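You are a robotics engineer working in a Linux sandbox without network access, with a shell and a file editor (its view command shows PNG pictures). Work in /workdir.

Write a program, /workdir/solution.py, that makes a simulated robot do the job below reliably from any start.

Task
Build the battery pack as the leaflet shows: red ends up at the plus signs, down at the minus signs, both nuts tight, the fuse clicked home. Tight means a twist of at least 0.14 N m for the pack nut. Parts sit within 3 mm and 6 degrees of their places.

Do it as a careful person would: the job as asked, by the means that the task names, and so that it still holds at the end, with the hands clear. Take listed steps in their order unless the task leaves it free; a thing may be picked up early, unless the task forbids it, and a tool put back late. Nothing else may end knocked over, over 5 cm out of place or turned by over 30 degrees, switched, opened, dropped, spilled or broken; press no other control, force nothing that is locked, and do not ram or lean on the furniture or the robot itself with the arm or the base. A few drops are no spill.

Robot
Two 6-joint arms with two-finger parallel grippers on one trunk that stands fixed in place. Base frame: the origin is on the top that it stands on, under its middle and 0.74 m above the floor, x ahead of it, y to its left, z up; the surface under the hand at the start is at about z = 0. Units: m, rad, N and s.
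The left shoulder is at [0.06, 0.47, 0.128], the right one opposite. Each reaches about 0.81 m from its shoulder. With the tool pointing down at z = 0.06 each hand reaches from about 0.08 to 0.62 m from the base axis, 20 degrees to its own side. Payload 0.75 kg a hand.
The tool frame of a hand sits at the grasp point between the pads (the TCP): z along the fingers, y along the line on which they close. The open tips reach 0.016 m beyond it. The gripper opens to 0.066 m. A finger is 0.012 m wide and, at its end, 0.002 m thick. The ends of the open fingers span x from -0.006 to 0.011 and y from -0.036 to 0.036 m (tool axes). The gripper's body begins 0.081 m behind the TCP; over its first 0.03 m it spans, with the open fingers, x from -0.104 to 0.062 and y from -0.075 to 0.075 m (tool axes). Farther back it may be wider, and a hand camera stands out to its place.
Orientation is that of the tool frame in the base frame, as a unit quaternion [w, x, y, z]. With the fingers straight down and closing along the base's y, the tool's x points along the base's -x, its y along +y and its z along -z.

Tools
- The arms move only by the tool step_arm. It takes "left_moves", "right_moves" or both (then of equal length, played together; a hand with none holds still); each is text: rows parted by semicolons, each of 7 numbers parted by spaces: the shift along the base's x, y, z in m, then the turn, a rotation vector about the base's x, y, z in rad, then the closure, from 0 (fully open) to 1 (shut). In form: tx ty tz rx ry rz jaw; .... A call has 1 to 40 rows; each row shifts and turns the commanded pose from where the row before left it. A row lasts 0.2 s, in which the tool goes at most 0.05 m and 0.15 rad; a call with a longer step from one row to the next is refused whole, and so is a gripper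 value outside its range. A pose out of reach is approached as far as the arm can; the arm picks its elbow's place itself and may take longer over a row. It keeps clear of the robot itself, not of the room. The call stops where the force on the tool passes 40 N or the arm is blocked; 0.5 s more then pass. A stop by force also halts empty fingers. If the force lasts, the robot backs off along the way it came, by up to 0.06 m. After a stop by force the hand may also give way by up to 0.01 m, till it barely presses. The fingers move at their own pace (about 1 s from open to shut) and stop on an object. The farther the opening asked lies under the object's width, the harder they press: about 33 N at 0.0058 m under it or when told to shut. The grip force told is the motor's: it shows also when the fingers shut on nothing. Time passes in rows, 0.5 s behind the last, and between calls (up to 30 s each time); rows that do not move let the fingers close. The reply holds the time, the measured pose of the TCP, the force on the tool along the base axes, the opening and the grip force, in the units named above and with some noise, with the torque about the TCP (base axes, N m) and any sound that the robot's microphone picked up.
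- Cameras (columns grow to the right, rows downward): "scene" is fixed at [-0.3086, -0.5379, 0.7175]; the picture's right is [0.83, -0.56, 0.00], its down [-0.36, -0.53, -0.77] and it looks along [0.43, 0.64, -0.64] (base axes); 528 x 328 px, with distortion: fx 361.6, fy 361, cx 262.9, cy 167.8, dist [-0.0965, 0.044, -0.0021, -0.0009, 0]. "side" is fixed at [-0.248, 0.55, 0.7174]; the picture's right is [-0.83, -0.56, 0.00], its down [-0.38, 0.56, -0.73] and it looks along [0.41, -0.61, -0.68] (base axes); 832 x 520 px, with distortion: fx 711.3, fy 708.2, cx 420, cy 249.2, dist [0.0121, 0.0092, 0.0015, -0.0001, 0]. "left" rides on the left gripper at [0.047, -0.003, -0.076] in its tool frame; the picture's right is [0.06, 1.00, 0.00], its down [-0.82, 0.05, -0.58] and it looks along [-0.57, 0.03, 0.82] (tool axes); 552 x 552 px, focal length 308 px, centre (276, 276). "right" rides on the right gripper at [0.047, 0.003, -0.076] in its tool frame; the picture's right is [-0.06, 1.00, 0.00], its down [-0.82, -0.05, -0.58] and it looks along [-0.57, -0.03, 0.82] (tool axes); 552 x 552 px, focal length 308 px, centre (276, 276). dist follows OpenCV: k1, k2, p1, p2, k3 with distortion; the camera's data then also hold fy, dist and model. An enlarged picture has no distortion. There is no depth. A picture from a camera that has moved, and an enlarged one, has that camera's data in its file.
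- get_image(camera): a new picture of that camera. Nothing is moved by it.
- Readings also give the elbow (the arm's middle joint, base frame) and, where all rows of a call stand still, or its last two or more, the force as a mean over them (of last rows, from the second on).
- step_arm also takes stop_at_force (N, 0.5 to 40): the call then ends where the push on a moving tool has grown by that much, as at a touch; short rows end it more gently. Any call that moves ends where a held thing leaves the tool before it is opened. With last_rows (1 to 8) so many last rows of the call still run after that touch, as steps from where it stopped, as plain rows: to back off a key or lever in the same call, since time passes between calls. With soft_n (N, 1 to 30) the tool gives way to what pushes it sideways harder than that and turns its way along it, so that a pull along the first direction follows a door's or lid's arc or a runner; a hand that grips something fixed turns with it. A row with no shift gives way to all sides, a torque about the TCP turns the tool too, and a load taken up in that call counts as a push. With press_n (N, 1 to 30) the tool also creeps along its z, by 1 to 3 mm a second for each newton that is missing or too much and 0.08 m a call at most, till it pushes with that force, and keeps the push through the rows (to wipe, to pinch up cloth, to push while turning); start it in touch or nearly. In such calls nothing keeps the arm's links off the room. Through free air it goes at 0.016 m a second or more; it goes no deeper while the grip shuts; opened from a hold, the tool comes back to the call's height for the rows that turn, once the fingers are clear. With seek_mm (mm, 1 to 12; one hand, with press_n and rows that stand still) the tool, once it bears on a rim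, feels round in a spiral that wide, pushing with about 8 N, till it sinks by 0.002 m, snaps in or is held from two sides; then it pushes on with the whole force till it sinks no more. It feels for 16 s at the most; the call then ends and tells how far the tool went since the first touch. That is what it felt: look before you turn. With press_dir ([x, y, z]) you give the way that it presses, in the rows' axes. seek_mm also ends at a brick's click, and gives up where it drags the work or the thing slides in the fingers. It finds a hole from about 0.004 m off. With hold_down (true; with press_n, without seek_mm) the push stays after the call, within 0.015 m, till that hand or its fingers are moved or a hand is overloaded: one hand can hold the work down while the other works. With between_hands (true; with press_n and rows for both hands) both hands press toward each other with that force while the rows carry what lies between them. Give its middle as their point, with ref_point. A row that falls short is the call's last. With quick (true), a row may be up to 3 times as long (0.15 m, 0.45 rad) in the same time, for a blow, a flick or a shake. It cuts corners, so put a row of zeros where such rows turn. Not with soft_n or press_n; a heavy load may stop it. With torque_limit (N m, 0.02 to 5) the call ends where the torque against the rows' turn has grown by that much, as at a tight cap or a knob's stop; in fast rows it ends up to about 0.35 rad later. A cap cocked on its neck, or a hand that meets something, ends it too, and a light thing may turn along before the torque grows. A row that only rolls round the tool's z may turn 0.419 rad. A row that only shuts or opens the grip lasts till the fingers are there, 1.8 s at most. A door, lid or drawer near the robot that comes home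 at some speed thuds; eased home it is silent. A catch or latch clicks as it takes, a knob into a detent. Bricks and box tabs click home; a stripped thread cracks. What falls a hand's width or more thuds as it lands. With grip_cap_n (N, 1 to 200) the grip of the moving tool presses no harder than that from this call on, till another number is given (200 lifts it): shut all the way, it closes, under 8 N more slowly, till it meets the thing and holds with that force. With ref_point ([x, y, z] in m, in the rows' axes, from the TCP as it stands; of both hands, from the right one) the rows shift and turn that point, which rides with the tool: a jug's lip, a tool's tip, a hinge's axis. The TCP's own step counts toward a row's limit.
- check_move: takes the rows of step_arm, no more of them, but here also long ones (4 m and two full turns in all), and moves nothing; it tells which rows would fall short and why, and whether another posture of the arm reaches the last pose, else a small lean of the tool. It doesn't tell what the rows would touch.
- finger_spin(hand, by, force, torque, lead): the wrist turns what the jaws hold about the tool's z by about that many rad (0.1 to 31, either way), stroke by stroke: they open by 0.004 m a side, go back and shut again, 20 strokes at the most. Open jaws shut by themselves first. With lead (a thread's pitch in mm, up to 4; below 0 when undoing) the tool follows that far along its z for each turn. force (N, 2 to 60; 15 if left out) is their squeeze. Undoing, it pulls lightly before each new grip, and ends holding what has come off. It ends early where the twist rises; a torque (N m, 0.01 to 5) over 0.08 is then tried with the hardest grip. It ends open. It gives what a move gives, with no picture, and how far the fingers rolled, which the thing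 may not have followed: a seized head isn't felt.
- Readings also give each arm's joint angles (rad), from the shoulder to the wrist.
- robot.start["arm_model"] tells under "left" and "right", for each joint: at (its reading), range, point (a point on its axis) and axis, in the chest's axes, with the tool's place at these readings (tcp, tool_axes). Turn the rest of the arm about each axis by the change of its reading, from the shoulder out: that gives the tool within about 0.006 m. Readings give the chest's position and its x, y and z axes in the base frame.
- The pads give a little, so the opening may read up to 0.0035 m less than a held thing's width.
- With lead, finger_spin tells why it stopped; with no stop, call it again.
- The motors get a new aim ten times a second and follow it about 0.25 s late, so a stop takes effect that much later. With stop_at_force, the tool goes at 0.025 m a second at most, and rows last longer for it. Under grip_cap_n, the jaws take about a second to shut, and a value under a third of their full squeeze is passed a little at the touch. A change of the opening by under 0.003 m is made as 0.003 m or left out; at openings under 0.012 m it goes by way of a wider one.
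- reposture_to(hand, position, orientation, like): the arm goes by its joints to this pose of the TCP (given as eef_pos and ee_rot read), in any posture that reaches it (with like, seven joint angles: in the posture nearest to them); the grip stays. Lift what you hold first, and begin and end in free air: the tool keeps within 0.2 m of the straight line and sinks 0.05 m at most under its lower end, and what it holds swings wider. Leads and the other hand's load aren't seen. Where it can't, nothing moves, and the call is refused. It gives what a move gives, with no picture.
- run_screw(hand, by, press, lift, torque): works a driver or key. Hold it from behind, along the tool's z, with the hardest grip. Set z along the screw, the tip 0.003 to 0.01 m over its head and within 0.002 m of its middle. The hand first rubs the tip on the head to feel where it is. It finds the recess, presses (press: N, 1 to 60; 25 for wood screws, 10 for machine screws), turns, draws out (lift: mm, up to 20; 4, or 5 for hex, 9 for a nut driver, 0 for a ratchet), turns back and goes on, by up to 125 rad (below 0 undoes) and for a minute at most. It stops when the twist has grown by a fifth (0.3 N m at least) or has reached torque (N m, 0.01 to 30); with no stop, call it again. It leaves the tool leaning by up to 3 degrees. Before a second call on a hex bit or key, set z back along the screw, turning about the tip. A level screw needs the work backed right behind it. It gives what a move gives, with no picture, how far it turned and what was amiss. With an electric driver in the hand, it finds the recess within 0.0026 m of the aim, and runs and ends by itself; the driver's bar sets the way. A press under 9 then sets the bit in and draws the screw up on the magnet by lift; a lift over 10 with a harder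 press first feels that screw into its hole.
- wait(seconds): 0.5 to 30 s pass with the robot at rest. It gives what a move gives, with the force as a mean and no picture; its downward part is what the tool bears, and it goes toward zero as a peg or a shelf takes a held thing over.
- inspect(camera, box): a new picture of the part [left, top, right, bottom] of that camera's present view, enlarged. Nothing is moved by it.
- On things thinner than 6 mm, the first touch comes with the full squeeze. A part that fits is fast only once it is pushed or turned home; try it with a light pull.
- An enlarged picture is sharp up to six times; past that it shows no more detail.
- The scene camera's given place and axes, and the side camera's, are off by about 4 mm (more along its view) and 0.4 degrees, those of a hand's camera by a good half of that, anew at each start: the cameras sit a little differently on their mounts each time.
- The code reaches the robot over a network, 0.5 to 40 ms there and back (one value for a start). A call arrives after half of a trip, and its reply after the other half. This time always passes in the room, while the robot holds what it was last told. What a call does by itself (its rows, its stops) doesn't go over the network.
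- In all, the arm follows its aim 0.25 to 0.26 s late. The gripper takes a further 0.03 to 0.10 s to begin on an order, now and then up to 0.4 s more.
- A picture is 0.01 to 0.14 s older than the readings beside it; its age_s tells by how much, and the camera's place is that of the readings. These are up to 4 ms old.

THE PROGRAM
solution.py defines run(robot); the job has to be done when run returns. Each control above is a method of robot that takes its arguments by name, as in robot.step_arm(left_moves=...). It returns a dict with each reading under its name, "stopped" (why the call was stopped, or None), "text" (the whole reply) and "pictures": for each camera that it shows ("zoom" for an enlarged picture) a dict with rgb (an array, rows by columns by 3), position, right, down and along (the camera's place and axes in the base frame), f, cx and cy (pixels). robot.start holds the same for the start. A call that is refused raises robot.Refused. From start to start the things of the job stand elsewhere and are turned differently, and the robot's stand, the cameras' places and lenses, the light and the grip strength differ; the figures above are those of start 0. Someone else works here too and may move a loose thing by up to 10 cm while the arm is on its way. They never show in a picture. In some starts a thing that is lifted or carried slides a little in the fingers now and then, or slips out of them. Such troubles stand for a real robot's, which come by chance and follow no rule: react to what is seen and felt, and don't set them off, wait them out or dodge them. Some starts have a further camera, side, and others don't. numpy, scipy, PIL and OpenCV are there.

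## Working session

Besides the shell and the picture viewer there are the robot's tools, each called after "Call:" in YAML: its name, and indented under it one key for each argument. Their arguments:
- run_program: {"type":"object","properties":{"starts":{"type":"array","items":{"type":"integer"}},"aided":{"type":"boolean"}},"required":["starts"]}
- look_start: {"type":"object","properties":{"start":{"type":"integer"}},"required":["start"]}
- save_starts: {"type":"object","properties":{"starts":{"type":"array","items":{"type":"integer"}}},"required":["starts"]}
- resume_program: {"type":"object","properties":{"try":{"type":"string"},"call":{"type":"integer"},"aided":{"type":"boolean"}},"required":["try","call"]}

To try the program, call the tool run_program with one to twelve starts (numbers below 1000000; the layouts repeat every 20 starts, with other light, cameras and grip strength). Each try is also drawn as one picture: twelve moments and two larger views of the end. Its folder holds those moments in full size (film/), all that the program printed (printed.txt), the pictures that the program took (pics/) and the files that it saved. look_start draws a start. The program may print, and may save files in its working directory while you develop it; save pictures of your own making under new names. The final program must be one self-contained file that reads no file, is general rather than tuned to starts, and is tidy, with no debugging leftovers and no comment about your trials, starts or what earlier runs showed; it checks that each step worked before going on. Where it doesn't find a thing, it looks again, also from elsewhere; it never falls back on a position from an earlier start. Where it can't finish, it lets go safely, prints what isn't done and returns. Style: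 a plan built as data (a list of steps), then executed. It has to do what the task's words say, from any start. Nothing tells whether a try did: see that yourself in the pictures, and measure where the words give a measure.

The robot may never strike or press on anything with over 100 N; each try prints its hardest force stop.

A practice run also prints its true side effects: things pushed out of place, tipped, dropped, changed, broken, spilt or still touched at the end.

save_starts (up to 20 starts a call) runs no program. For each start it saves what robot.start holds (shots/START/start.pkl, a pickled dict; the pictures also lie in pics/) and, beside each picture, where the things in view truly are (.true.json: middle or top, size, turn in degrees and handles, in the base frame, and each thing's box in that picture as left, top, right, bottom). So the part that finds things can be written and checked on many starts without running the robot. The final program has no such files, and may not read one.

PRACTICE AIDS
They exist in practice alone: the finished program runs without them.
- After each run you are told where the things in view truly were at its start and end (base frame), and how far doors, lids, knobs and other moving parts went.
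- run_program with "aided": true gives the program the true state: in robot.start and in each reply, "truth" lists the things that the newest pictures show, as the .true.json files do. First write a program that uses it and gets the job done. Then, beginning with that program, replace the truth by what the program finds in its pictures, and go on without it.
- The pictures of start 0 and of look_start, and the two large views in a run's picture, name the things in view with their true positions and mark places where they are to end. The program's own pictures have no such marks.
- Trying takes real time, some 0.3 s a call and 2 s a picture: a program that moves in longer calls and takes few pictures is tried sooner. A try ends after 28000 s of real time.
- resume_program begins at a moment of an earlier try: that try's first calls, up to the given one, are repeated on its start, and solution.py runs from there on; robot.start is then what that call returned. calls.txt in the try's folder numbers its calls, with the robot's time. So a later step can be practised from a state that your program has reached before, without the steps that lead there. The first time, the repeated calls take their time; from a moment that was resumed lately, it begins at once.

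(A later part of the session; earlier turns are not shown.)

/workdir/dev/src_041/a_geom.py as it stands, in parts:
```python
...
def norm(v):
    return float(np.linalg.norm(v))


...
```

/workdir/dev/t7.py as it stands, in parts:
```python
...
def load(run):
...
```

```bash
cd /workdir/runs; for s in 600 611; do echo == $s; grep -v "steer\| try\|twist " 044_start$s/trace.txt | grep -B7 -A5 "TROUBLE the holder" | cut -c1-200; done; cat > ../dev/t112.py <<'E'
# when did the white things move (aided logs)
import pickle,sys,glob,numpy as np
for d in sorted(glob.glob('/workdir/runs/'+sys.argv[1]+'*')):
    L=pickle.load(open(d+'/log.pkl','rb')); last={}; st={v[0]:k for k,v in L['states'].items()}
    for i,c in enumerate(L['calls']):
        for t in c['reply'].get('truth') or ():
            if t['name'] in('battery pack leaflet','lid tray','cell tray'):
                p=np.array(t['centre'])*1e3
                if t['name'] in last and np.linalg.norm(p-last[t['name']][0])>2.5: print(d[14:],t['name'],last[t['name']][1],'->',i+1,'step',max([k for n,k in st.items() if n<=i]),(p-last[t['name']][0]).round(1))
                last[t['name']]=(p,i+1)
    del L
E
python ../dev/t112.py 044
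```

```text
== 600
[597   980]   sight nut 0.789 60 moved [ 2.33 -1.36  0.03  0.02 -0.05  0.  ] [162.13 -87.36  95.34]
[608   994]   twists [0.12 0.13 0.17 0.13 0.05 0.17 0.19] [('holder', [215, -89, 47], 176.0, 0), ('ck nut', [267, -92, 90], -140.0, 0), ('ck nut', [163, -86, 88], -10.0, 0)]
[609   994]   sight nut 0.763 58 moved [ 0.15 -0.12 -1.    0.01 -0.04  0.  ] [162.28 -87.48  94.34]
[619  1008]   twists [0.12 0.13 0.17 0.13 0.05 0.17 0.19 0.2 ] [('holder', [216, -92, 47], 173.0, 0), ('ck nut', [267, -99, 90], -143.0, 0), ('ck nut', [164, -86, 88], -21.0, 0)]
[620  1008]   sight nut 0.803 61 moved [ 1.18  0.04  0.47  0.1  -0.03  0.  ] [163.46 -87.44  94.82]
[629  1020]   twists [0.12 0.13 0.17 0.13 0.05 0.17 0.19 0.2  0.21] [('holder', [216, -93, 47], 173.0, 0), ('ck nut', [267, -99, 90], -143.0, 0), ('ck nut', [164, -86, 88], -24.0, 0)]
[635  1031]   sight holder 0.059 17 moved [ 18.15 -34.31   0.21   0.19   0.19   5.23] [196.72 -46.91   0.15]
[635  1031] TROUBLE the holder is not where it was
[647  1050]   surveyed [] [('ck nut', [267, -99, 90], -143.0, 0), ('ck nut', [164, -86, 88], -24.0, 0)]
[647  1050] holder to [190. -30.] -156.912 from [215.05 -94.77] 173.088
[647  1050] pick holder right [215.05 -94.77  -0.68] yaw -6.912
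[649  1058]   sight holder 0.943 281 moved [ 0.38 -0.27  0.15 -0.16 -0.54  0.  ] [215.43 -95.04  -0.53]
[654  1066]   closed on holder right 0.052 [ 0.26 -0.93  0.98 -0.61 -0.09 -0.29]
== 611
[346   569]   sight nut 0.908 69 moved [ 0.    2.95  0.6  -2.93  4.28 -0.11] [ 204.29 -225.88   17.16]
[351   575]   closed on nut right 0.019 [-0.85  0.17  0.22 -0.3   0.22 -0.07]
[354   581]   in hand nut 0.941 48 off [ 0.2   0.01  0.24  0.09  1.16 -0.  ] 0.019
[355   581]   sight holder 0.657 190 moved [ 0.36  1.03  0.96 -0.41 -0.13 -0.15] [219.95  11.81   0.96]
[356   581]   guide 0.926 25 [-0.01 -0.78 -0.    0.    0.    0.  ]
[358   583]   in hand nut 0.706 36 off [-0.03  0.02  0.05  0.17 -0.24 -0.01] 0.019
[359   583]   sight holder 0.422 119 moved [ 0.16  0.1  -1.42  0.42  0.02  0.  ] [220.1   11.91  -0.45]
[359   583] TROUBLE the holder is not where it was
[370   601]   surveyed [(True, array([  70.05, -179.97,  292.23]), array([ 0.01, -0.01,  1.  ])), (True, array([186.28,  -7.33,  29.12]), array([ 0.15,  0.24, -0.96]))] [('ck nut', [220, -171, 11], -9
[373   629]   in hand nut 0.941 48 off [ 0.13  0.04 -0.05 -0.26  0.44  0.01] 0.019
[374   629]   sight holder 0.514 151 moved [ 0.18  1.87 -0.23  0.44 -0.02  0.23] [219.55  10.73   0.13]
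[375   629]   guide 0.562 18 [ 0.03 -0.8   0.   -0.    0.   -0.  ]
[377   631]   in hand nut 0.962 50 off [-0.28 -0.01  0.48 -0.01 -0.61  0.  ] 0.019
--
[447   758]   sight nut 0.211 16 moved [-1.63  6.28  0.54 -0.87 -0.01 -0.  ] [268.61  16.83  95.03]
[450   764]   examine nut 0.866 [ 227.35 -170.46   17.29] [0. 0. 1.] [('ck nut', [220, -171, 11], -93.0, 0), ('ck nut', [159, 4, 90], 16.0, 0)]
[450   764] pick nut right [ 227.35 -170.46   17.29] yaw -120.003
[452   768]   sight nut 0.921 70 moved [ 0.08  0.4  -0.37 -1.07 -0.57  0.01] [ 227.43 -170.07   16.91]
[457   774]   closed on nut right 0.019 [-0.71  0.22 -0.83 -0.24  0.3   0.1 ]
[460   781]   in hand nut 0.941 48 off [ 0.47  0.    0.4  -0.11 -0.71  0.  ] 0.019
[461   781]   sight holder 0.393 107 moved [-0.97  0.71  1.66  0.47  0.02 -0.57] [217.51   7.12   1.1 ]
[461   781] TROUBLE the holder is not where it was
[472   797]   surveyed [(True, array([  70.53, -179.03,  291.41]), array([-0.01, -0.01,  1.  ]))] [('ck nut', [63, -179, 284], -173.0, 1), ('ck nut', [159, 4, 90], 16.0, 0)]
[472   797] aside nut [  80.   -180.     12.85]
[478   811]   examine nut 0.71 [  80.52 -178.91   12.9 ] [-0.06  0.34  0.94] [('ck nut', [74, -181, 7], -173.0, 0), ('ck nut', [159, 4, 90], 16.0, 0)]
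[481   819]   sight holder 0.544 239 moved [ 0.54  0.58 -0.84  0.3  -0.09  0.29] [218.14   6.72  -0.59]
[481   819]   sight nut 0.171 13 moved [-1.22  6.87 -0.38  0.24 -0.04  0.  ] [268.82  17.14  94.02]
044_start600 lid tray 614 -> 615 step 15 [ 0. -3.  0.]
044_start617 battery pack leaflet 726 -> 727 step 16 [4. 0. 0.]
```

```bash
cd /workdir/runs; grep -v "steer\| try\|twist " 044_start600/trace.txt | sed -n '/step 15/,/TROUBLE the holder/p' | cut -c1-210; echo; grep -v "steer\| try\|twist " 044_start617/trace.txt | sed -n '/step 16/,/step 17/p' | cut -c1-210; cat ../dev/t71.py
```

```text
[485   811] ==== step 15 tighten the second nut
[485   811]   twosome 2.0 0.025 right [  79.16   16.58   92.19   -0.25   71.39 -118.61] [ 51.05  15.62 113.79  72.93  51.55  63.94]
[488   823]   sight nut 0.961 73 moved [ 0.21  1.5   1.27 -0.03  0.02 -0.  ] [213.34  27.77  97.61]
[495   835]   sight nut 0.75 57 moved [-0.61 -0.29 -0.32  0.02  0.01  0.  ] [142.73 -51.12  96.03]
[501   846]   sight nut 0.816 62 moved [-0.3  -2.66  0.01  0.05 -0.03  0.  ] [142.43 -53.78  96.03]
[503   849]   stroke 2.0 None 1.033 [('holder', [178, -13, 47], -131.0, 0), ('ck nut', [212, 26, 90], -70.0, 0), ('ck nut', [143, -52, 90], -31.0, 0)]
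[506   856]   sight nut 0.75 54 moved [ 1.95 -3.87 -0.69 -0.   -0.01 -0.  ] [144.38 -57.64  95.34]
[507   857]   stroke 2.0 None 0.339 [('holder', [178, -15, 47], -129.0, 0), ('ck nut', [210, 25, 90], -70.0, 0), ('ck nut', [145, -56, 90], -140.0, 0)]
[510   863]   sight nut 0.829 63 moved [ 0.81 -1.74  0.64  0.02 -0.05  0.  ] [145.19 -59.38  95.97]
[510   863]   stroke 2.0 None 0.974 [('holder', [177, -17, 47], -127.0, 0), ('ck nut', [209, 24, 90], -71.0, 0), ('ck nut', [146, -58, 89], 100.0, 0)]
[513   868]   sight nut 0.711 54 moved [-0.44  0.15 -1.14  0.01  0.01  0.  ] [144.75 -59.23  94.83]
[515   871]   stroke 2.0 None -0.169 [('holder', [177, -17, 47], -128.0, 0), ('ck nut', [209, 25, 90], -71.0, 0), ('ck nut', [146, -58, 89], -14.0, 0)]
[518   877]   sight nut 0.842 64 moved [ 1.48 -2.35  0.77  0.09  0.05  0.  ] [146.24 -61.58  95.6 ]
[519   878]   stroke 2.0 None 0.602 [('holder', [178, -18, 47], -126.0, 0), ('ck nut', [208, 24, 90], -71.0, 0), ('ck nut', [147, -60, 89], -116.0, 0)]
[522   886]   sight nut 0.75 57 moved [ 2.33 -1.02  0.5   0.   -0.02  0.  ] [148.57 -62.6   96.1 ]
[524   888]   stroke 2.0 None 1.098 [('holder', [179, -19, 47], -125.0, 0), ('ck nut', [208, 24, 90], -71.0, 0), ('ck nut', [149, -61, 89], 130.0, 0)]
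[525   891]    >> step_arm stopped in row 8 (right hand): the held thing left the tool; the commanded pose is now the measured one ['stopped in row 8 (right hand): the held thing left the tool; the commanded po
[529   898]   sight nut 0.737 56 moved [  7.52 -14.3   -1.11   0.01  -0.03   0.  ] [156.09 -76.9   94.99]
[531   899]   sight nut 0.671 51 moved [-0.25 -0.3  -0.4  -0.04  0.   -0.  ] [155.84 -77.21  94.59]
[534   904]   stroke 1.46 stopped in row 8 (right hand): the held thing left the tool; the comma -0.412 [('holder', [181, -30, 47], -118.0, 0), ('ck nut', [205, 16, 90], -74.0, 0), ('ck nut', [157, -76, 89], 13
[543   916]   twists [0.12] [('holder', [180, -31, 47], -118.0, 0), ('ck nut', [205, 15, 90], -75.0, 0), ('ck nut', [156, -77, 89], 102.0, 0)]
[544   916]   sight nut 0.829 63 moved [-0.12 -1.63  0.07 -0.02 -0.02 -0.  ] [155.72 -78.84  94.66]
[554   929]   twists [0.12 0.13] [('holder', [180, -33, 47], -119.0, 0), ('ck nut', [205, 12, 90], -76.0, 0), ('ck nut', [154, -79, 89], 82.0, 0)]
[555   929]   sight nut 0.776 59 moved [-1.94 -1.44  0.22 -0.01 -0.03 -0.  ] [153.78 -80.28  94.88]
[566   944]   twists [0.12 0.13 0.17] [('holder', [189, -42, 47], -132.0, 0), ('ck nut', [223, -3, 90], -88.0, 0), ('ck nut', [154, -81, 88], 59.0, 0)]
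[567   944]   sight nut 0.697 53 moved [-0.16 -2.1  -0.44  0.02 -0.01  0.  ] [153.62 -82.37  94.44]
[577   958]   twists [0.12 0.13 0.17 0.13] [('holder', [207, -69, 47], -165.0, 0), ('ck nut', [257, -55, 90], -121.0, 0), ('ck nut', [157, -83, 88], 24.0, 0)]
[578   958]   sight nut 0.789 60 moved [ 2.34 -2.6   0.11  0.02  0.01  0.  ] [155.95 -84.98  94.55]
[584   965]   twists [0.12 0.13 0.17 0.13 0.05] [('holder', [212, -81, 47], -176.0, 0), ('ck nut', [264, -78, 90], -132.0, 0), ('ck nut', [160, -85, 88], 12.0, 0)]
[585   965]   sight nut 0.711 54 moved [ 3.85 -1.03  0.76  0.03 -0.01  0.  ] [159.8  -86.    95.31]
[596   980]   twists [0.12 0.13 0.17 0.13 0.05 0.17] [('holder', [215, -89, 47], 177.0, 0), ('ck nut', [266, -92, 90], -139.0, 0), ('ck nut', [163, -86, 88], -1.0, 0)]
[597   980]   sight nut 0.789 60 moved [ 2.33 -1.36  0.03  0.02 -0.05  0.  ] [162.13 -87.36  95.34]
[608   994]   twists [0.12 0.13 0.17 0.13 0.05 0.17 0.19] [('holder', [215, -89, 47], 176.0, 0), ('ck nut', [267, -92, 90], -140.0, 0), ('ck nut', [163, -86, 88], -10.0, 0)]
[609   994]   sight nut 0.763 58 moved [ 0.15 -0.12 -1.    0.01 -0.04  0.  ] [162.28 -87.48  94.34]
[619  1008]   twists [0.12 0.13 0.17 0.13 0.05 0.17 0.19 0.2 ] [('holder', [216, -92, 47], 173.0, 0), ('ck nut', [267, -99, 90], -143.0, 0), ('ck nut', [164, -86, 88], -21.0, 0)]
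[620  1008]   sight nut 0.803 61 moved [ 1.18  0.04  0.47  0.1  -0.03  0.  ] [163.46 -87.44  94.82]
[629  1020]   twists [0.12 0.13 0.17 0.13 0.05 0.17 0.19 0.2  0.21] [('holder', [216, -93, 47], 173.0, 0), ('ck nut', [267, -99, 90], -143.0, 0), ('ck nut', [164, -86, 88], -24.0, 0)]
[635  1031]   sight holder 0.059 17 moved [ 18.15 -34.31   0.21   0.19   0.19   5.23] [196.72 -46.91   0.15]
[635  1031] TROUBLE the holder is not where it was

[615   956] ==== step 16 tighten the first nut
[615   956]   twosome 2.0 0.025 left [74.94 20.21 86.68  0.46 72.98  0.52] [46.27 40.21 71.45 52.62 89.05 64.51]
[617   962]   sight nut 0.961 73 moved [ 0.44 -0.1   0.45  0.   -0.07  0.  ] [265.1  -10.66  94.75]
[624   971]   sight nut 0.842 64 moved [-0.76  0.21  1.09  0.06 -0.   -0.  ] [173.19  40.53  97.15]
[633   986]   sight nut 0.947 72 moved [ 1.14 -0.89 -0.29  0.01  0.04 -0.  ] [174.33  39.63  96.86]
[634   987]   stroke 2.0 None 1.86 [('holder', [219, 18, 48], -29.0, 1), ('ck nut', [265, -6, 90], -155.0, 0), ('ck nut', [173, 44, 90], 83.0, 1)]
[637   993]   sight nut 0.908 69 moved [ 2.02 -0.97 -0.59  0.03  0.01 -0.  ] [176.35  38.67  96.27]
[639   995]   stroke 2.0 None 1.273 [('holder', [221, 18, 48], -29.0, 0), ('ck nut', [266, -7, 89], -155.0, 0), ('ck nut', [175, 43, 90], -24.0, 0)]
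[640   998]    >> step_arm stopped in row 7 (left hand): the torque grew by the amount asked; the commanded pose is now the measured one ['stopped in row 7 (left hand): the torque grew by the amount asked; the 
[644  1004]   sight nut 0.882 67 moved [ 1.44  0.25  0.92  0.02  0.01 -0.  ] [177.8   38.92  97.2 ]
[649  1011]   stroke 1.314 stopped in row 7 (left hand): the torque grew by the amount asked; the 2.197 [('holder', [222, 17, 47], -29.0, 0), ('ck nut', [267, -8, 88], -156.0, 0), ('ck nut', [177, 43, 89], -64.
[658  1022]   twists [0.1] [('holder', [222, 18, 47], -30.0, 0), ('ck nut', [267, -9, 88], -156.0, 0), ('ck nut', [178, 44, 89], -96.0, 0)]
[659  1022]   sight nut 1.0 76 moved [ 0.93  1.37 -0.75  0.04  0.03 -0.  ] [178.72  40.29  96.45]
[669  1035]   twists [0.1 0.1] [('holder', [223, 19, 47], -31.0, 0), ('ck nut', [267, -9, 88], -157.0, 0), ('ck nut', [179, 46, 89], -126.0, 0)]
[670  1035]   sight nut 0.987 75 moved [ 1.03  1.43 -0.35  0.07  0.01 -0.  ] [179.76  41.71  96.1 ]
[681  1049]   twists [0.1  0.1  0.13] [('holder', [223, 19, 47], -32.0, 0), ('ck nut', [268, -9, 88], -158.0, 0), ('ck nut', [179, 47, 89], -156.0, 0)]
[682  1049]   sight nut 0.987 75 moved [ 0.9   0.91  0.    0.05  0.05 -0.  ] [180.66  42.62  96.11]
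[692  1062]   twists [0.1  0.1  0.13 0.14] [('holder', [224, 19, 47], -32.0, 0), ('ck nut', [268, -9, 88], -158.0, 0), ('ck nut', [180, 47, 89], 173.0, 0)]
[693  1062]   sight nut 0.974 74 moved [ 0.83  0.48  0.22  0.02  0.06 -0.  ] [181.49  43.1   96.33]
[703  1075]   twists [0.1  0.1  0.13 0.14 0.15] [('holder', [225, 20, 47], -34.0, 0), ('ck nut', [268, -9, 89], -159.0, 0), ('ck nut', [182, 49, 89], 143.0, 0)]
[704  1075]   sight nut 0.974 74 moved [ 1.58  2.32 -0.02  0.04  0.07 -0.  ] [183.07  45.43  96.31]
[714  1088]   twists [0.1  0.1  0.13 0.14 0.15 0.18] [('holder', [226, 21, 47], -35.0, 0), ('ck nut', [268, -9, 89], -161.0, 0), ('ck nut', [184, 51, 89], 113.0, 0)]
[715  1088]   sight nut 0.987 75 moved [ 2.09  2.01 -0.02  0.06  0.03 -0.  ] [185.16  47.44  96.29]
[724  1099]   twists [0.1  0.1  0.13 0.14 0.15 0.18 0.21] [('holder', [227, 22, 47], -37.0, 0), ('ck nut', [269, -9, 89], -162.0, 0), ('ck nut', [185, 53, 89], 97.0, 0)]
[730  1110]   sight holder 0.698 271 moved [ 9.88  2.02  0.12 -0.14 -0.13 -8.56] [228.53  16.51  -0.38]
[730  1110] ==== step 17 push in the fuse
from dv import *
V=[]
for run,label,lo,hi in eval(sys.argv[1]):
    V+=[v for v in kept(run,label) if lo<=v.n<=hi]
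K={k.name:k for k in (HOLDER,*LOOSE)}; out=[]
for v in V:
    im=v.rgb.astype(np.uint8)[:,:,::-1].copy(); w=int(sys.argv[3]) if len(sys.argv)>3 else 380; k=w/im.shape[0]; im=cv2.resize(im,(w,w),interpolation=cv2.INTER_AREA)
    for T,(P,px,n,f) in v.rec['items']:
        for p,ff in zip(px,f): cv2.circle(im,tuple(((p+.5)*k*16-8).astype(int)),12,(0,255,255) if abs(ff)<1 else (255,0,255),-1,cv2.LINE_AA,4)
    for c,t in(((0,0,0),3),((0,255,255),1)): cv2.putText(im,f"{v.name[4:]} {v.n} {v.label}",(3,14),0,.5,c,t)
    out.append(im)
cols=int(sys.argv[2]) if len(sys.argv)>2 else 5
while len(out)%cols: out.append(0*out[0])
cv2.imwrite('t.png',np.vstack([np.hstack(out[i:i+cols]) for i in range(0,len(out),cols)]))
```

```bash
cd /workdir/dev; python t71.py "[('044_start611','sight (holder|board)',330,362),('044_start611','sight holder',455,485)]" 3 440; grep -v "steer\| try\|twist " ../runs/044_start611/trace.txt | sed -n '/step 10/,/step 11/p' | cut -c1-170; cat > t113.py <<'E'
import pickle,sys,glob,numpy as np
d=glob.glob('/workdir/runs/'+sys.argv[1]+'*')[0]; L=pickle.load(open(d+'/log.pkl','rb')); s=sys.argv[2]
for i in range(int(sys.argv[3]),int(sys.argv[4]),int(sys.argv[5])):
    r=L['calls'][i-1]['reply']
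    if s+'_force' in r: print(i,r[s+'_gripper_width'],r[s+'_grasp_force'],np.round(np.array(r[s+'_eef_pos'])*1e3,1),r[s+'_force'])
E
python t113.py 044_start600 left 492 590 4
```

```text
[317   522] ==== step 10 put on the board
[317   522] pick board right [ 206.63 -158.17   13.04] yaw -87.876
[319   528]   sight board 0.936 277 moved [ 0.09  2.3   1.74  0.94 -0.37  0.3 ] [ 206.72 -155.87   14.78]
[323   533]   closed on board right 0.022 [-0.35  0.26  0.4   0.18 -0.06  0.3 ]
[326   544]   in hand board 0.619 138 off [0.45 0.02 0.07 0.06 0.12 0.36] 0.022
[327   544]   sight holder 0.923 253 moved [-0.61  0.95  0.12 -0.11 -0.04  0.15] [219.44  10.31   0.12]
[328   544]   guide 0.938 60 [-0.32  0.09  0.   -0.    0.    0.03]
[330   546]   in hand board 0.629 141 off [ 0.02  0.01  0.01  0.03 -0.13  0.03] 0.022
[331   546]   sight holder 0.889 248 moved [ 0.12 -0.25 -0.03  0.03  0.06 -0.07] [219.56  10.05   0.09]
[332   546]   guide 0.844 54 [-0.26  0.25  0.02 -0.   -0.    0.05]
[332   546]   views differ [ 0.26 -0.13 -0.01  0.03  0.06 -0.05]
[336   551]   over [-0.2  -0.26 -0.51 -0.14  0.27 -0.05]
[338   554]   entered [-0.13  0.49 -0.71  0.17  0.17 -0.06]
[339   556]   down 0.0 [-0.23 -0.07 -1.26  0.01  0.15 -0.12]
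[340   556]   in hand board 0.5 105 off [ 0.08 -0.   -0.05  0.    0.    0.01] 0.022
[340   556]   held at [-0.04  0.65  1.28  0.05 -0.12  0.1 ]
[344   560]   sight board 0.817 232 moved [-0.25  0.76 -0.15 -0.03 -0.19  0.15] [219.33  10.93  81.94]
[344   560]   seated [-0.25  0.76 -0.15 -0.03 -0.19  0.15]
[344   560] ==== step 11 put on the first nut
492 0.0317 0.1 [219.7  37.9  97.6] [-0.1, -0.6, 2.7]
496 0.0189 8.8 [219.7  37.7  97.4] [0.3, 1.5, 4.2]
500 0.0189 8.8 [217.7  36.7  97.3] [-2.4, -0.5, 4.0]
504 0.0189 8.9 [215.8  35.8  97.1] [-2.2, -2.5, 3.7]
508 0.0189 8.7 [214.4  35.   97.1] [-2.7, -3.2, 3.6]
512 0.0189 8.8 [214.9  35.2  97. ] [-3.4, -1.2, 4.2]
516 0.0189 9.3 [214.   34.7  97.1] [-3.5, -1.4, 3.8]
520 0.0189 9.3 [214.   34.6  97.1] [-3.1, -4.8, 2.9]
524 0.0189 8.6 [214.3  34.8  97. ] [-3.3, -2.9, 3.1]
528 0.0166 1.2 [214.9  35.4  96.2] [2.1, -0.3, 0.3]
532 0.0166 1.0 [214.9  35.2  96.4] [0.3, 1.5, 1.1]
536 0.0166 1.1 [214.5  35.1  96.7] [0.0, 2.9, 0.8]
540 0.0163 0.7 [214.6  34.9  96.9] [0.5, 0.3, 0.7]
548 0.0163 1.0 [214.9  34.4  97.1] [1.3, -0.2, -0.5]
552 0.0163 0.1 [214.7  34.3  97.1] [1.1, -0.3, -0.7]
556 0.0163 0.4 [214.5  34.3  97.1] [1.0, -0.1, -0.1]
560 0.0163 0.2 [214.3  34.3  97. ] [1.1, 0.6, 0.9]
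564 0.0163 0.0 [214.5  34.3  97.1] [-0.5, -0.1, 0.7]
568 0.0163 0.1 [214.2  34.3  97.1] [0.8, 0.4, -0.3]
572 0.0163 0.1 [214.   34.3  97.1] [-0.3, 0.6, -0.1]
576 0.0163 0.1 [213.8  34.3  97.1] [0.1, -0.7, -1.2]
580 0.0163 0.1 [213.7  34.3  97. ] [0.8, -0.6, -0.3]
584 0.0163 0.1 [213.5  34.2  97.2] [-0.3, 0.0, 0.1]
588 0.0163 0.0 [213.4  34.2  97.2] [0.3, 0.2, 0.3]
```

View /workdir/dev/t.png

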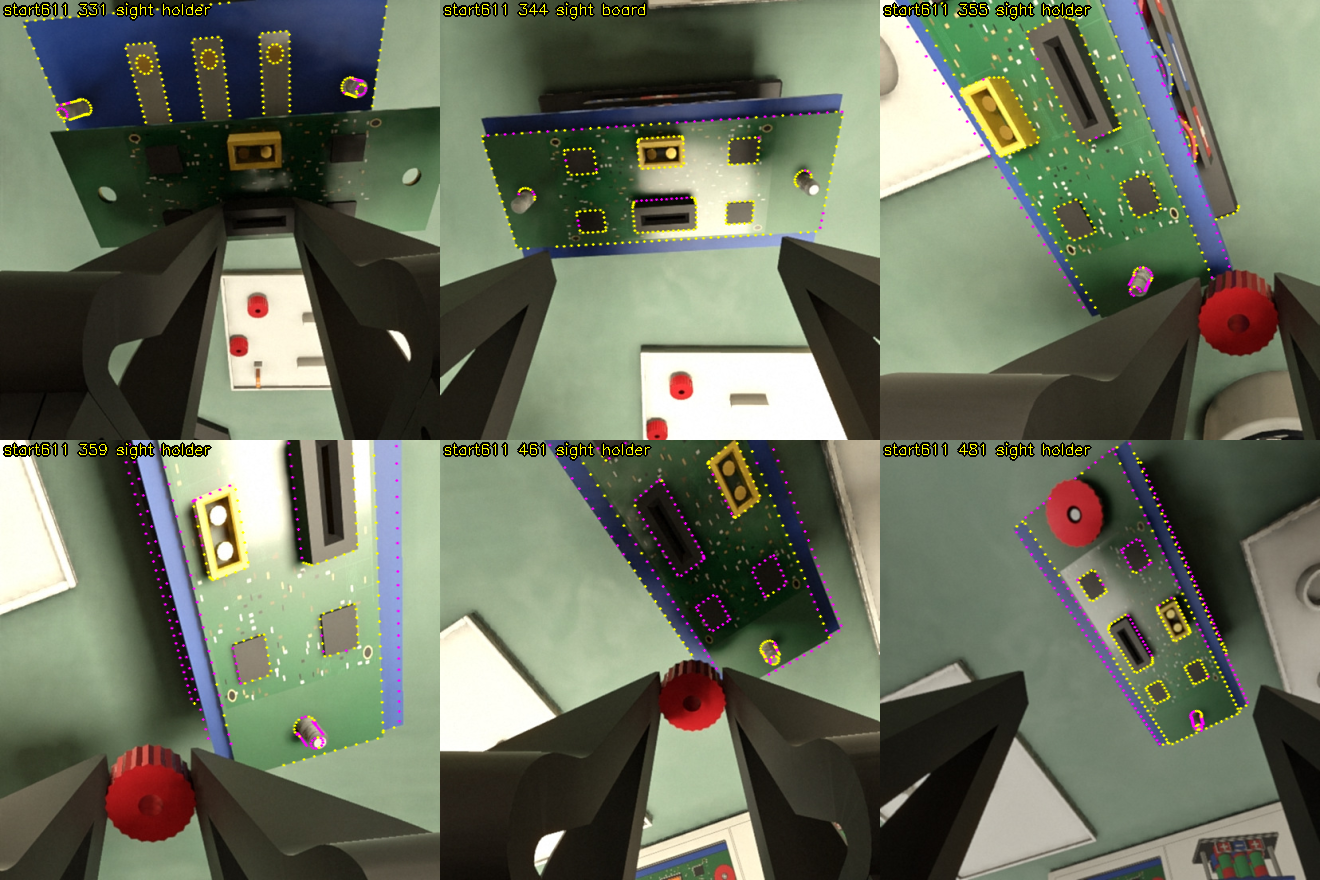

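```bash
cd /workdir/dev; ls; wc -l src/*; cat src/j_job.py
```

```text
board_obs.pkl
build.py
calls.py
dv.py
e1.py
e10.py
e11.py
e12.py
e13.py
e14.py
e15.py
e16.py
e17.py
e2.py
e20.py
e21.py
e22.py
e23.py
e24.py
e25.py
e3.py
e30.py
e31.py
e32.py
e33.py
e4.py
e5.py
e6.py
e7.py
e8.py
e9.py
ed.py
final_036.py
final_037.py
final_041.py
grav.txt
hold_obs.pkl
hook.py
kin.py
lag.pkl
lags33.pkl
lib0.py
lib1.py
m_scene0.jpg
m_scene1.jpg
m_side0.jpg
m_side1.jpg
mont.py
nuts.pkl
o1.txt
o2.txt
p1.py
p2.py
p3.py
p4.py
p5.py
p6.py
p7.py
r1.pkl
r34.pkl
r4.pkl
r7.pkl
rel.py
show.py
sp.pkl
src
src_027
src_030
src_033
src_035
src_036
src_037
src_039
src_041
src_v1
st.py
t.png
t1.py
t10.py
t100.py
t101.py
t102.py
t103.py
t104.py
t105.py
t106.py
t107.py
t108.py
t109.py
t11.py
t110.py
t111.py
t112.py
t113.py
t12.py
t13.py
t14.py
t15.py
t16.py
t17.py
t18.py
t19.py
t2.png
t2.py
t20.py
t21.py
t22.py
t23.py
t24.py
t25.py
t26.py
t27.py
t28.py
t3.png
t3.py
t30.py
t31.py
t32.py
t33.py
t34.py
t35.py
t36.py
t37.py
t38.py
t4.py
t40.py
t41.py
t42.py
t43.py
t44.py
t45.py
t46.py
t47.py
t48.py
t49.py
t5.py
t50.py
t51.py
t52.py
t53.py
t54.py
t55.py
t56.py
t57.py
t58.py
t59.py
t6.py
t60.py
t61.py
t62.py
t63.py
t64.py
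t65.py
t66.py
t67.py
t68.py
t69.py
t7.py
t70.py
t71.py
t72.py
t73.py
t74.py
t75.py
t76.py
t77.py
t78.py
t79.py
t8.py
t80.py
t81.py
t82.py
t83.py
t84.py
t85.py
t86.py
t87.py
t88.py
t89.py
t9.py
t90.py
t91.py
t92.py
t93.py
t94.py
t95.py
t96.py
t97.py
t98.py
t99.py
tile.py
tr.py
tri.py
v.py
x_a.py
x_b.py
x_block.py
x_drop.py
x_isin.py
x_nut.py
x_recheck.py
x_slip.py
x_slip2.py
x_step.py
   108 src/a_geom.py
   234 src/b_shape.py
   169 src/c_fit.py
   126 src/d_body.py
   355 src/e_arm.py
   194 src/f_parts.py
   240 src/g_scene.py
   251 src/h_work.py
   431 src/i_hands.py
   305 src/j_job.py
  2413 total
# ---------------------------------------------------------------- the job

CELL_SEATS = [Seat(CELL, (x, y, 42), np.eye(3) if is_plus(x, y) else OVER, 20, (0, 3, 6), 0.6, sitting=(-7, 11))
              for x, y in SOCKETS]
PLATE_SEAT = Seat(PLATE, (0, 0, 78.3), depth=20.5, posts=POSTS)
BOARD_SEAT = Seat(BOARD, (0, 0, 82), depth=15, posts=POSTS)
NUT_SEATS = [Seat(NUT, (x, y, 95), depth=12, drops=(5.5,), posts=[(x, y)], sitting=(1.5, 11)) for x, y in POSTS]
FUSE_SEAT = Seat(FUSE, (0, -9, 104), depth=6.5, drops=(5.5,), sitting=(-3, 8.5))

SPINNING = grasps_over_end(0, -1, 9, 20, 4, 0)
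TWISTING = grasps_over_end(0, -1, 10, 20, 4, 2.5)
STEADYING = grasps_leaning(-4, -1, (40, 55), 4.5, 20, 6, spins=24)
LIGHT_HOLD = 0.0173
# One hand alone spins a nut only part of the way (rad), since a nut that meets the board drags the pack along.
LEAD, FREE_SPIN, WHOLE_SPIN, LONG_STROKE = 0.8 * MM / (2 * np.pi), 26, 46, 4.7
TWIST_IDLE, TWIST_NEEDED, TWIST_AIMED, WRIST_FRICTION = 0.055, 0.14, 0.2, 0.035
# Twisting ends after so many strokes over such a twist; in the end the fingers slip on the nut.
TWISTS_ENOUGH = ((1, TWIST_AIMED), (3, 0.175), (7, TWIST_NEEDED), (16, TWIST_IDLE))


class Job(Handler):
    """The steps of the leaflet."""

    def __init__(self, robot):
        super().__init__(robot)
        self.spun, self.troubles = dict.fromkeys(NUT_SEATS, 0.0), []

    def prepare(self):
        self.survey(CELL, PLATE, BOARD, FUSE)

    def awkwardness(self, T, hemmed=()):
        """How far the holder would be from where both arms work well, and from leaving room round hemmed things."""
        posts = apply(T, [(x * MM, y * MM, 0) for x, y in POSTS])
        spans = [norm((post - arm.chain.shoulder)[:2]) for post in posts for arm in self.arms]
        to_leaflet = -apply(inv(self.scene.all(LEAFLET)[0].pose), posts)[:, 0].max()
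        gaps = [np.linalg.norm(apply(T, HOLDER.shape.corners)[:, :2] - thing.pose[:2, 3], axis=1).min() for thing in hemmed]
        astray = max(0.0, max(spans) - 0.53, 0.14 - posts[:, 0].min(), 0.05 - to_leaflet)
        return astray + 2 * max(0.0, 0.08 - min(gaps, default=1))

    def place_holder(self, tolerance=0.0, hemmed=(), elsewhere=False):
        """Set the holder where both hands reach all of it; elsewhere: not as it stands, however well that looks."""
        holder = self.holder
        if not elsewhere and self.awkwardness(holder.pose, hemmed) <= tolerance:
            return

        def effort(T):
            return norm(gap_between(holder.pose, T) * (1, 1, 1, 0, 0, 0.06))

        spots = [flat(x, y, 0, yaw_of(holder.pose) + turn * DEG) for x in np.arange(0.13, 0.32, 0.01)
                 for y in np.arange(-0.1, 0.1, 0.01) for turn in range(-90, 91, 15)]
        spots = [T for T in spots if not elsewhere or effort(T) > 0.03]
        spots.sort(key=lambda T: 10 * self.awkwardness(T, hemmed) + effort(T))
        picks = self.picks([holder])
        for T in spots:
            if self.scene.distance(apply(raised(T, 0.005), HOLDER.skin), [holder]).min() < 0.004:
                continue
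            for _, _, arm, grasp in picks:
                if all(arm.chain.solve(backed(T @ grasp.pose, back)) is not None for back in (0, grasp.stand_off + 0.015)) \
                        and self.room(arm, T @ grasp.pose, grasp.opening, [holder]) > 0:
                    trace("holder to", T[:2, 3] / MM, yaw_of(T) / DEG, "from", holder.pose[:2, 3] / MM, yaw_of(holder.pose) / DEG)  #dev
                    self.pick(holder, arm, grasp)
                    return self.set_down(arm, T)
        raise Trouble("there is no room for the holder")

    def reaches(self, arm, T, grasps, roll=0.0):
        """The grasps of a thing at T that an arm reaches, its wrist best at this roll: (cost, grasp), the best first."""
        ways = []
        for grasp in grasps:
            qs = [arm.chain.solve(backed(T @ grasp.pose, back)) for back in (0, STAND_OFF)]
            if all(q is not None for q in qs):
                wound = abs(qs[1][3]) + abs(arm.chain.sign * qs[1][5] + roll)
                ways.append((arm.chain.strain(qs[1]) + 0.2 * wound + self.whim(), grasp))
        return sorted(ways, key=lambda way: way[0])

    def nut_in(self, seat):
        """The nut in a seat, as far down its post as it has been spun."""
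        nut = Thing(NUT)
        nut.pose = raised(self.holder.pose @ seat.pose, max(0.0, 0.005 - LEAD * self.spun[seat]))
        return nut

    def centre_on(self, arm, nut, grasp):
        """Look at a nut between the open fingers, and bring them evenly round it again."""
        self.sight(arm, nut, reach=0.005)
        goal = pose(apply(nut.pose, grasp.pose[:3, 3]), swing(arm.tool[:3, 2], -EZ) @ arm.tool[:3, :3])
        self.settle(arm, goal, (0, 0, TIP), within((0.8, 0.8, 1.2), (1.5, 1.5, 5)), 3)

    def spin(self, arm, nut, grasp, stroke, step):
        """One stroke on a nut with a light hold, which ends where the twist grows; tells how far it went."""
        start, tool = arm.rolled, arm.tool
        stopped = self.roll(arm, LIGHT_HOLD, stroke, step, torque_limit=0.07)
        turned = arm.rolled - start if stopped else stroke
        if stopped:
            self.set_jaw(arm, 0.04)
            self.straight(arm, raised(arm.tool, STAND_OFF))
            self.travel(arm, raised(tool, STAND_OFF), grasp.opening, make_way=False)
            self.move_in(arm, nut, grasp)
        else:
            self.roll(arm, grasp.opening, -stroke)
            self.centre_on(arm, nut, grasp)
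        trace("  stroke", turned, stopped and stopped[:70], (nut.pose[2, 3] - 0.095) / MM, truly(self, "nut", "holder"))  #dev
        return turned

    def run_down(self, seat):
        """Spin a nut most of the way down its post."""
        nut = self.nut_in(seat)
        ways = [(cost, arm, grasp) for arm in self.arms
                for cost, grasp in self.reaches(arm, nut.pose, SPINNING, -LONG_STROKE / 2)]
        if not ways:
            raise Blocked("the nut is out of reach")
        _, arm, grasp = min(ways, key=lambda way: way[0] + 10 * norm((way[1].tool - nut.pose)[:3, 3]))
        self.rest(self.other(arm))
        self.travel(arm, backed(nut.pose @ grasp.pose, STAND_OFF), grasp.opening)
        self.move_in(arm, nut, grasp)
        top, before = nut.pose[2, 3], self.spun[seat]
        for _ in range(10):
            if self.spun[seat] < FREE_SPIN:
                self.spun[seat] += self.spin(arm, nut, grasp, LONG_STROKE / 2 - arm.rolled, 0.4)
        self.straight(arm, raised(arm.tool, STAND_OFF))
        if top - nut.pose[2, 3] < LEAD * (self.spun[seat] - before) - 0.0027:
            self.spun[seat] = before
            raise Trouble("the nut does not run down")
        self.look_at_pack(arm)

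    def twosome(self, nut, held):
        """Which hand turns a nut, how and by what stroke, and how the other steadies the pack by the nut that is held."""
        holds = {arm: [(cost, hold) for cost, hold in self.reaches(arm, held, STEADYING)
                       if all(self.room(arm, backed(held @ hold.pose, back), hold.opening) > 0 for back in (0, STAND_OFF))]
                 for arm in self.arms}
        for stroke, least in ((2.0, 0.025), (2.0, 0.012), (1.2, 0.012), (0.7, 0.012), (0.7, TRAVEL_ROOM)):
            swept = [flat(0, 0, -back, turn) for back in (0, STAND_OFF) for turn in np.linspace(0, stroke, 5)]
            ways = [(cost + extra, arm, grasp, hold) for arm in self.arms
                    for cost, grasp in self.reaches(arm, nut, TWISTING, -stroke / 2)
                    if stroke - arm.chain.sign * arm.chain.solve(nut @ grasp.pose)[5] < HIGHEST[5] - 0.15
                    for extra, hold in holds[self.other(arm)]]
            for _, arm, grasp, hold in sorted(ways, key=lambda way: way[0]):
                helper, turning = Hand.at(hold.opening).shape, Hand.at(grasp.opening).skin[::3]
                facing = inv(held @ hold.pose) @ nut @ grasp.pose
                if all(helper.distance(apply(facing @ T, turning)).min() > least for T in swept):
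                    trace("  twosome", stroke, least, arm.side, arm.chain.solve(nut @ grasp.pose) / DEG, self.other(arm).chain.solve(held @ hold.pose) / DEG)  #dev
                    return arm, grasp, stroke, hold
        raise Blocked("the hands do not both reach the pack")

    def twist(self, arm, grasp):
        """One short, hard stroke on a nut; tells the highest twist (N m) that it took, as a mean of three readings."""
        self.set_jaw(arm, 0)
        if not self.holds(arm, grasp):
            raise Trouble("the fingers missed the nut")
        start, felt = arm.tool, []
        for _ in range(7):
            self.roll(arm, 0, 0.09, 0.05)
            felt.append(-arm.tool[:3, 2] @ self.reply[arm.side + "_torque"] - WRIST_FRICTION)
            strayed = norm((arm.tool - start)[:2, 3])
            trace("   twist", arm.rolled / DEG, "lag", -arm.chain.sign * (arm.aimed - arm.read)[5] / DEG, "T", felt[-1], "strayed", strayed / MM, arm.width, self.reply[arm.side + "_grasp_force"])  #dev
            if len(felt) > 2 and (np.mean(felt[-3:]) > TWIST_AIMED or strayed > 0.003):
                break
        self.roll(arm, grasp.opening, gap_between(arm.tool, start)[3:] @ start[:3, 2])
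        return np.convolve(felt, np.ones(3) / 3, "valid").max()

    def tighten(self, seat, other_seat):
        """Turn a nut till it is tight, while the other hand keeps the pack from turning along."""
        nut, held = self.nut_in(seat), self.nut_in(other_seat)
        arm, grasp, stroke, hold = self.twosome(nut.pose, held.pose)
        helper = self.other(arm)
        self.travel(helper, backed(held.pose @ hold.pose, STAND_OFF), hold.opening)
        self.move_in(helper, held, hold)
        self.set_jaw(helper, LIGHT_HOLD)
        self.travel(arm, backed(nut.pose @ grasp.pose, STAND_OFF), grasp.opening, make_way=False)
        self.move_in(arm, nut, grasp)
        twists, idle = [], self.spun[seat] < WHOLE_SPIN
        for _ in range(40):
            if idle:
                turned = self.spin(arm, nut, grasp, stroke, 0.25)
                self.spun[seat] += turned
                idle = turned == stroke and self.spun[seat] < WHOLE_SPIN
                continue
            twists.append(self.twist(arm, grasp))
            trace("  twists", np.array(twists), truly(self, "nut", "holder"))  #dev
            self.spun[seat] = WHOLE_SPIN if twists[-1] > 2 * TWIST_IDLE else self.spun[seat]
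            if any(sum(twist > least for twist in twists) >= count for count, least in TWISTS_ENOUGH):
                break
            self.centre_on(arm, nut, grasp)
            idle = max(twists) < TWIST_IDLE
        self.straight(arm, raised(arm.tool, STAND_OFF))
        self.set_jaw(helper, hold.opening)
        self.straight(helper, backed(helper.tool, STAND_OFF))
        self.rest(helper)
        self.look_at_pack(arm)
        if max(twists, default=0) < TWIST_NEEDED:
            raise Trouble("the nut does not get tight")

    def push_in(self, seat):
        """Bring the fuse and press it into its socket till it clicks."""
        if self.clicked and self.is_in(seat):
            return
        arm = self.fetch(seat)
        for probe in PROBES - PROBES[0]:
            goal, _ = self.line_up(arm, seat)
            self.clicked = False
            self.enter(arm, goal, seat, probe)
            trace(truly(self, "fuse", "holder"))  #dev
            self.press(arm, range(15, 51, 4))
            if self.clicked:
                self.view(arm); trace(truly(self, "fuse", "holder"))  #dev
                return self.leave(arm, seat)
            self.straight(arm, self.clear_over(arm, arm.tool))
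        raise Trouble("the fuse does not click home")

    def finish(self):
        for arm in self.arms:
            self.rest(arm)

    def withdraw(self):
        """Let go of whatever is not being carried, and take both hands out of the way."""
        for arm in self.arms:
            if arm.load in (None, self.other(arm).load):
                self.let_go(arm, min(OPENING, arm.width + 0.012))
        for arm in self.arms:
            ways = [backed(arm.tool, STAND_OFF), raised(arm.tool, STAND_OFF), shifted(arm.tool, STAND_OFF * (EX + EZ))]
            for goal in ways if arm.tool[2, 3] < 0.22 else ():
                with contextlib.suppress(Blocked):
                    self.straight(arm, goal)
                    break
        self.finish()

    def recover(self, seat=None):
        """Get ready to try a step again: see where everything is now, and give up a grip that has failed twice.

        The pack is moved where it has strayed, where a part beside it cannot be seen or picked up, or where the
        arms have twice found no way.
        """
        self.withdraw()
        if self.scene.floor > 0:
            return
        if seat and seat.kind.wide and self.holder.sure:
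            with contextlib.suppress(Blocked):
                self.is_in(seat)
        self.survey()
        for arm in self.arms:
            if arm.load and (self.mishaps % 2 == 0 or arm.load.kind is not self.wanted):
                self.put_aside(arm)
        wanted = self.scene.found(self.wanted)
        hemmed = wanted if self.mishaps > 1 and not self.picks(wanted) else ()
        hemmed = hemmed or [thing for thing in self.scene.all(self.wanted) if thing.fallen and self.mishaps % 4 == 0]
        stuck = self.mishaps % 4 == 2 and all(isinstance(trouble, Blocked) for trouble in self.troubles[-2:])
        if (hemmed or stuck or self.mishaps % 2) and not any(arm.load for arm in self.arms):
            self.place_holder(0.012, hemmed, stuck)

    def carry_out(self, words, step, *details):
        """Try a step till it works; tells whether it did."""
        self.wanted = details[0].kind if details else None
        for self.mishaps in range(TRIES):
            try:
                if self.mishaps:
                    self.recover(*details[:1])
                step(self, *details)
                return True
            except Exception as trouble:
                print(f"Trouble while trying to {words}: {trouble}.")
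                self.troubles.append(trouble)
                if not isinstance(trouble, Trouble): import traceback; trace(traceback.format_exc())  #dev
                trace("TROUBLE", trouble)  #dev
                pickle.dump(_LOG, open("log.pkl", "wb"))  #dev
        return False

    def give_up(self):
        """Put down what is held and take the hands away, as far as that goes."""
        for step in (self.withdraw, *(lambda arm=arm: arm.load and self.put_aside(arm) for arm in self.arms), self.finish):
            try:
                step()
            except Exception as trouble:
                print(f"Trouble while giving up: {trouble}.")


TRIES = 10
PLAN = [
    ("calibrate the arms", Job.calibrate),
    ("find the parts", Job.prepare),
    ("set the holder", Job.place_holder),
    *[("put in a cell of the back row", Job.slide_in, seat) for seat in CELL_SEATS[:3]],
    *[("put in a cell of the front row", Job.slide_in, seat) for seat in CELL_SEATS[3:]],
    ("put on the contact plate", Job.slide_in, PLATE_SEAT),
    ("put on the board", Job.slide_in, BOARD_SEAT),
    ("put on the first nut", Job.slide_in, NUT_SEATS[0]),
    ("run the first nut down", Job.run_down, NUT_SEATS[0]),
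    ("put on the second nut", Job.slide_in, NUT_SEATS[1]),
    ("run the second nut down", Job.run_down, NUT_SEATS[1]),
    ("tighten the second nut", Job.tighten, NUT_SEATS[1], NUT_SEATS[0]),
    ("tighten the first nut", Job.tighten, NUT_SEATS[0], NUT_SEATS[1]),
    ("push in the fuse", Job.push_in, FUSE_SEAT),
    ("take the hands away", Job.finish),
]


def run(robot):
    job = Job(robot)
    job, first = resumed(robot)  #dev
    for number, step in enumerate(PLAN):
        if number < first or LAST and number >= LAST: continue  #dev
        checkpoint(job, number, step[0])  #dev
        if not job.carry_out(*step):
            job.give_up()
            print("Not done: " + "; ".join(words for words, *_ in PLAN[number:]) + ".")
            return
    checkpoint(job, number + 1, "end")  #dev
    print("The pack is built.")
```

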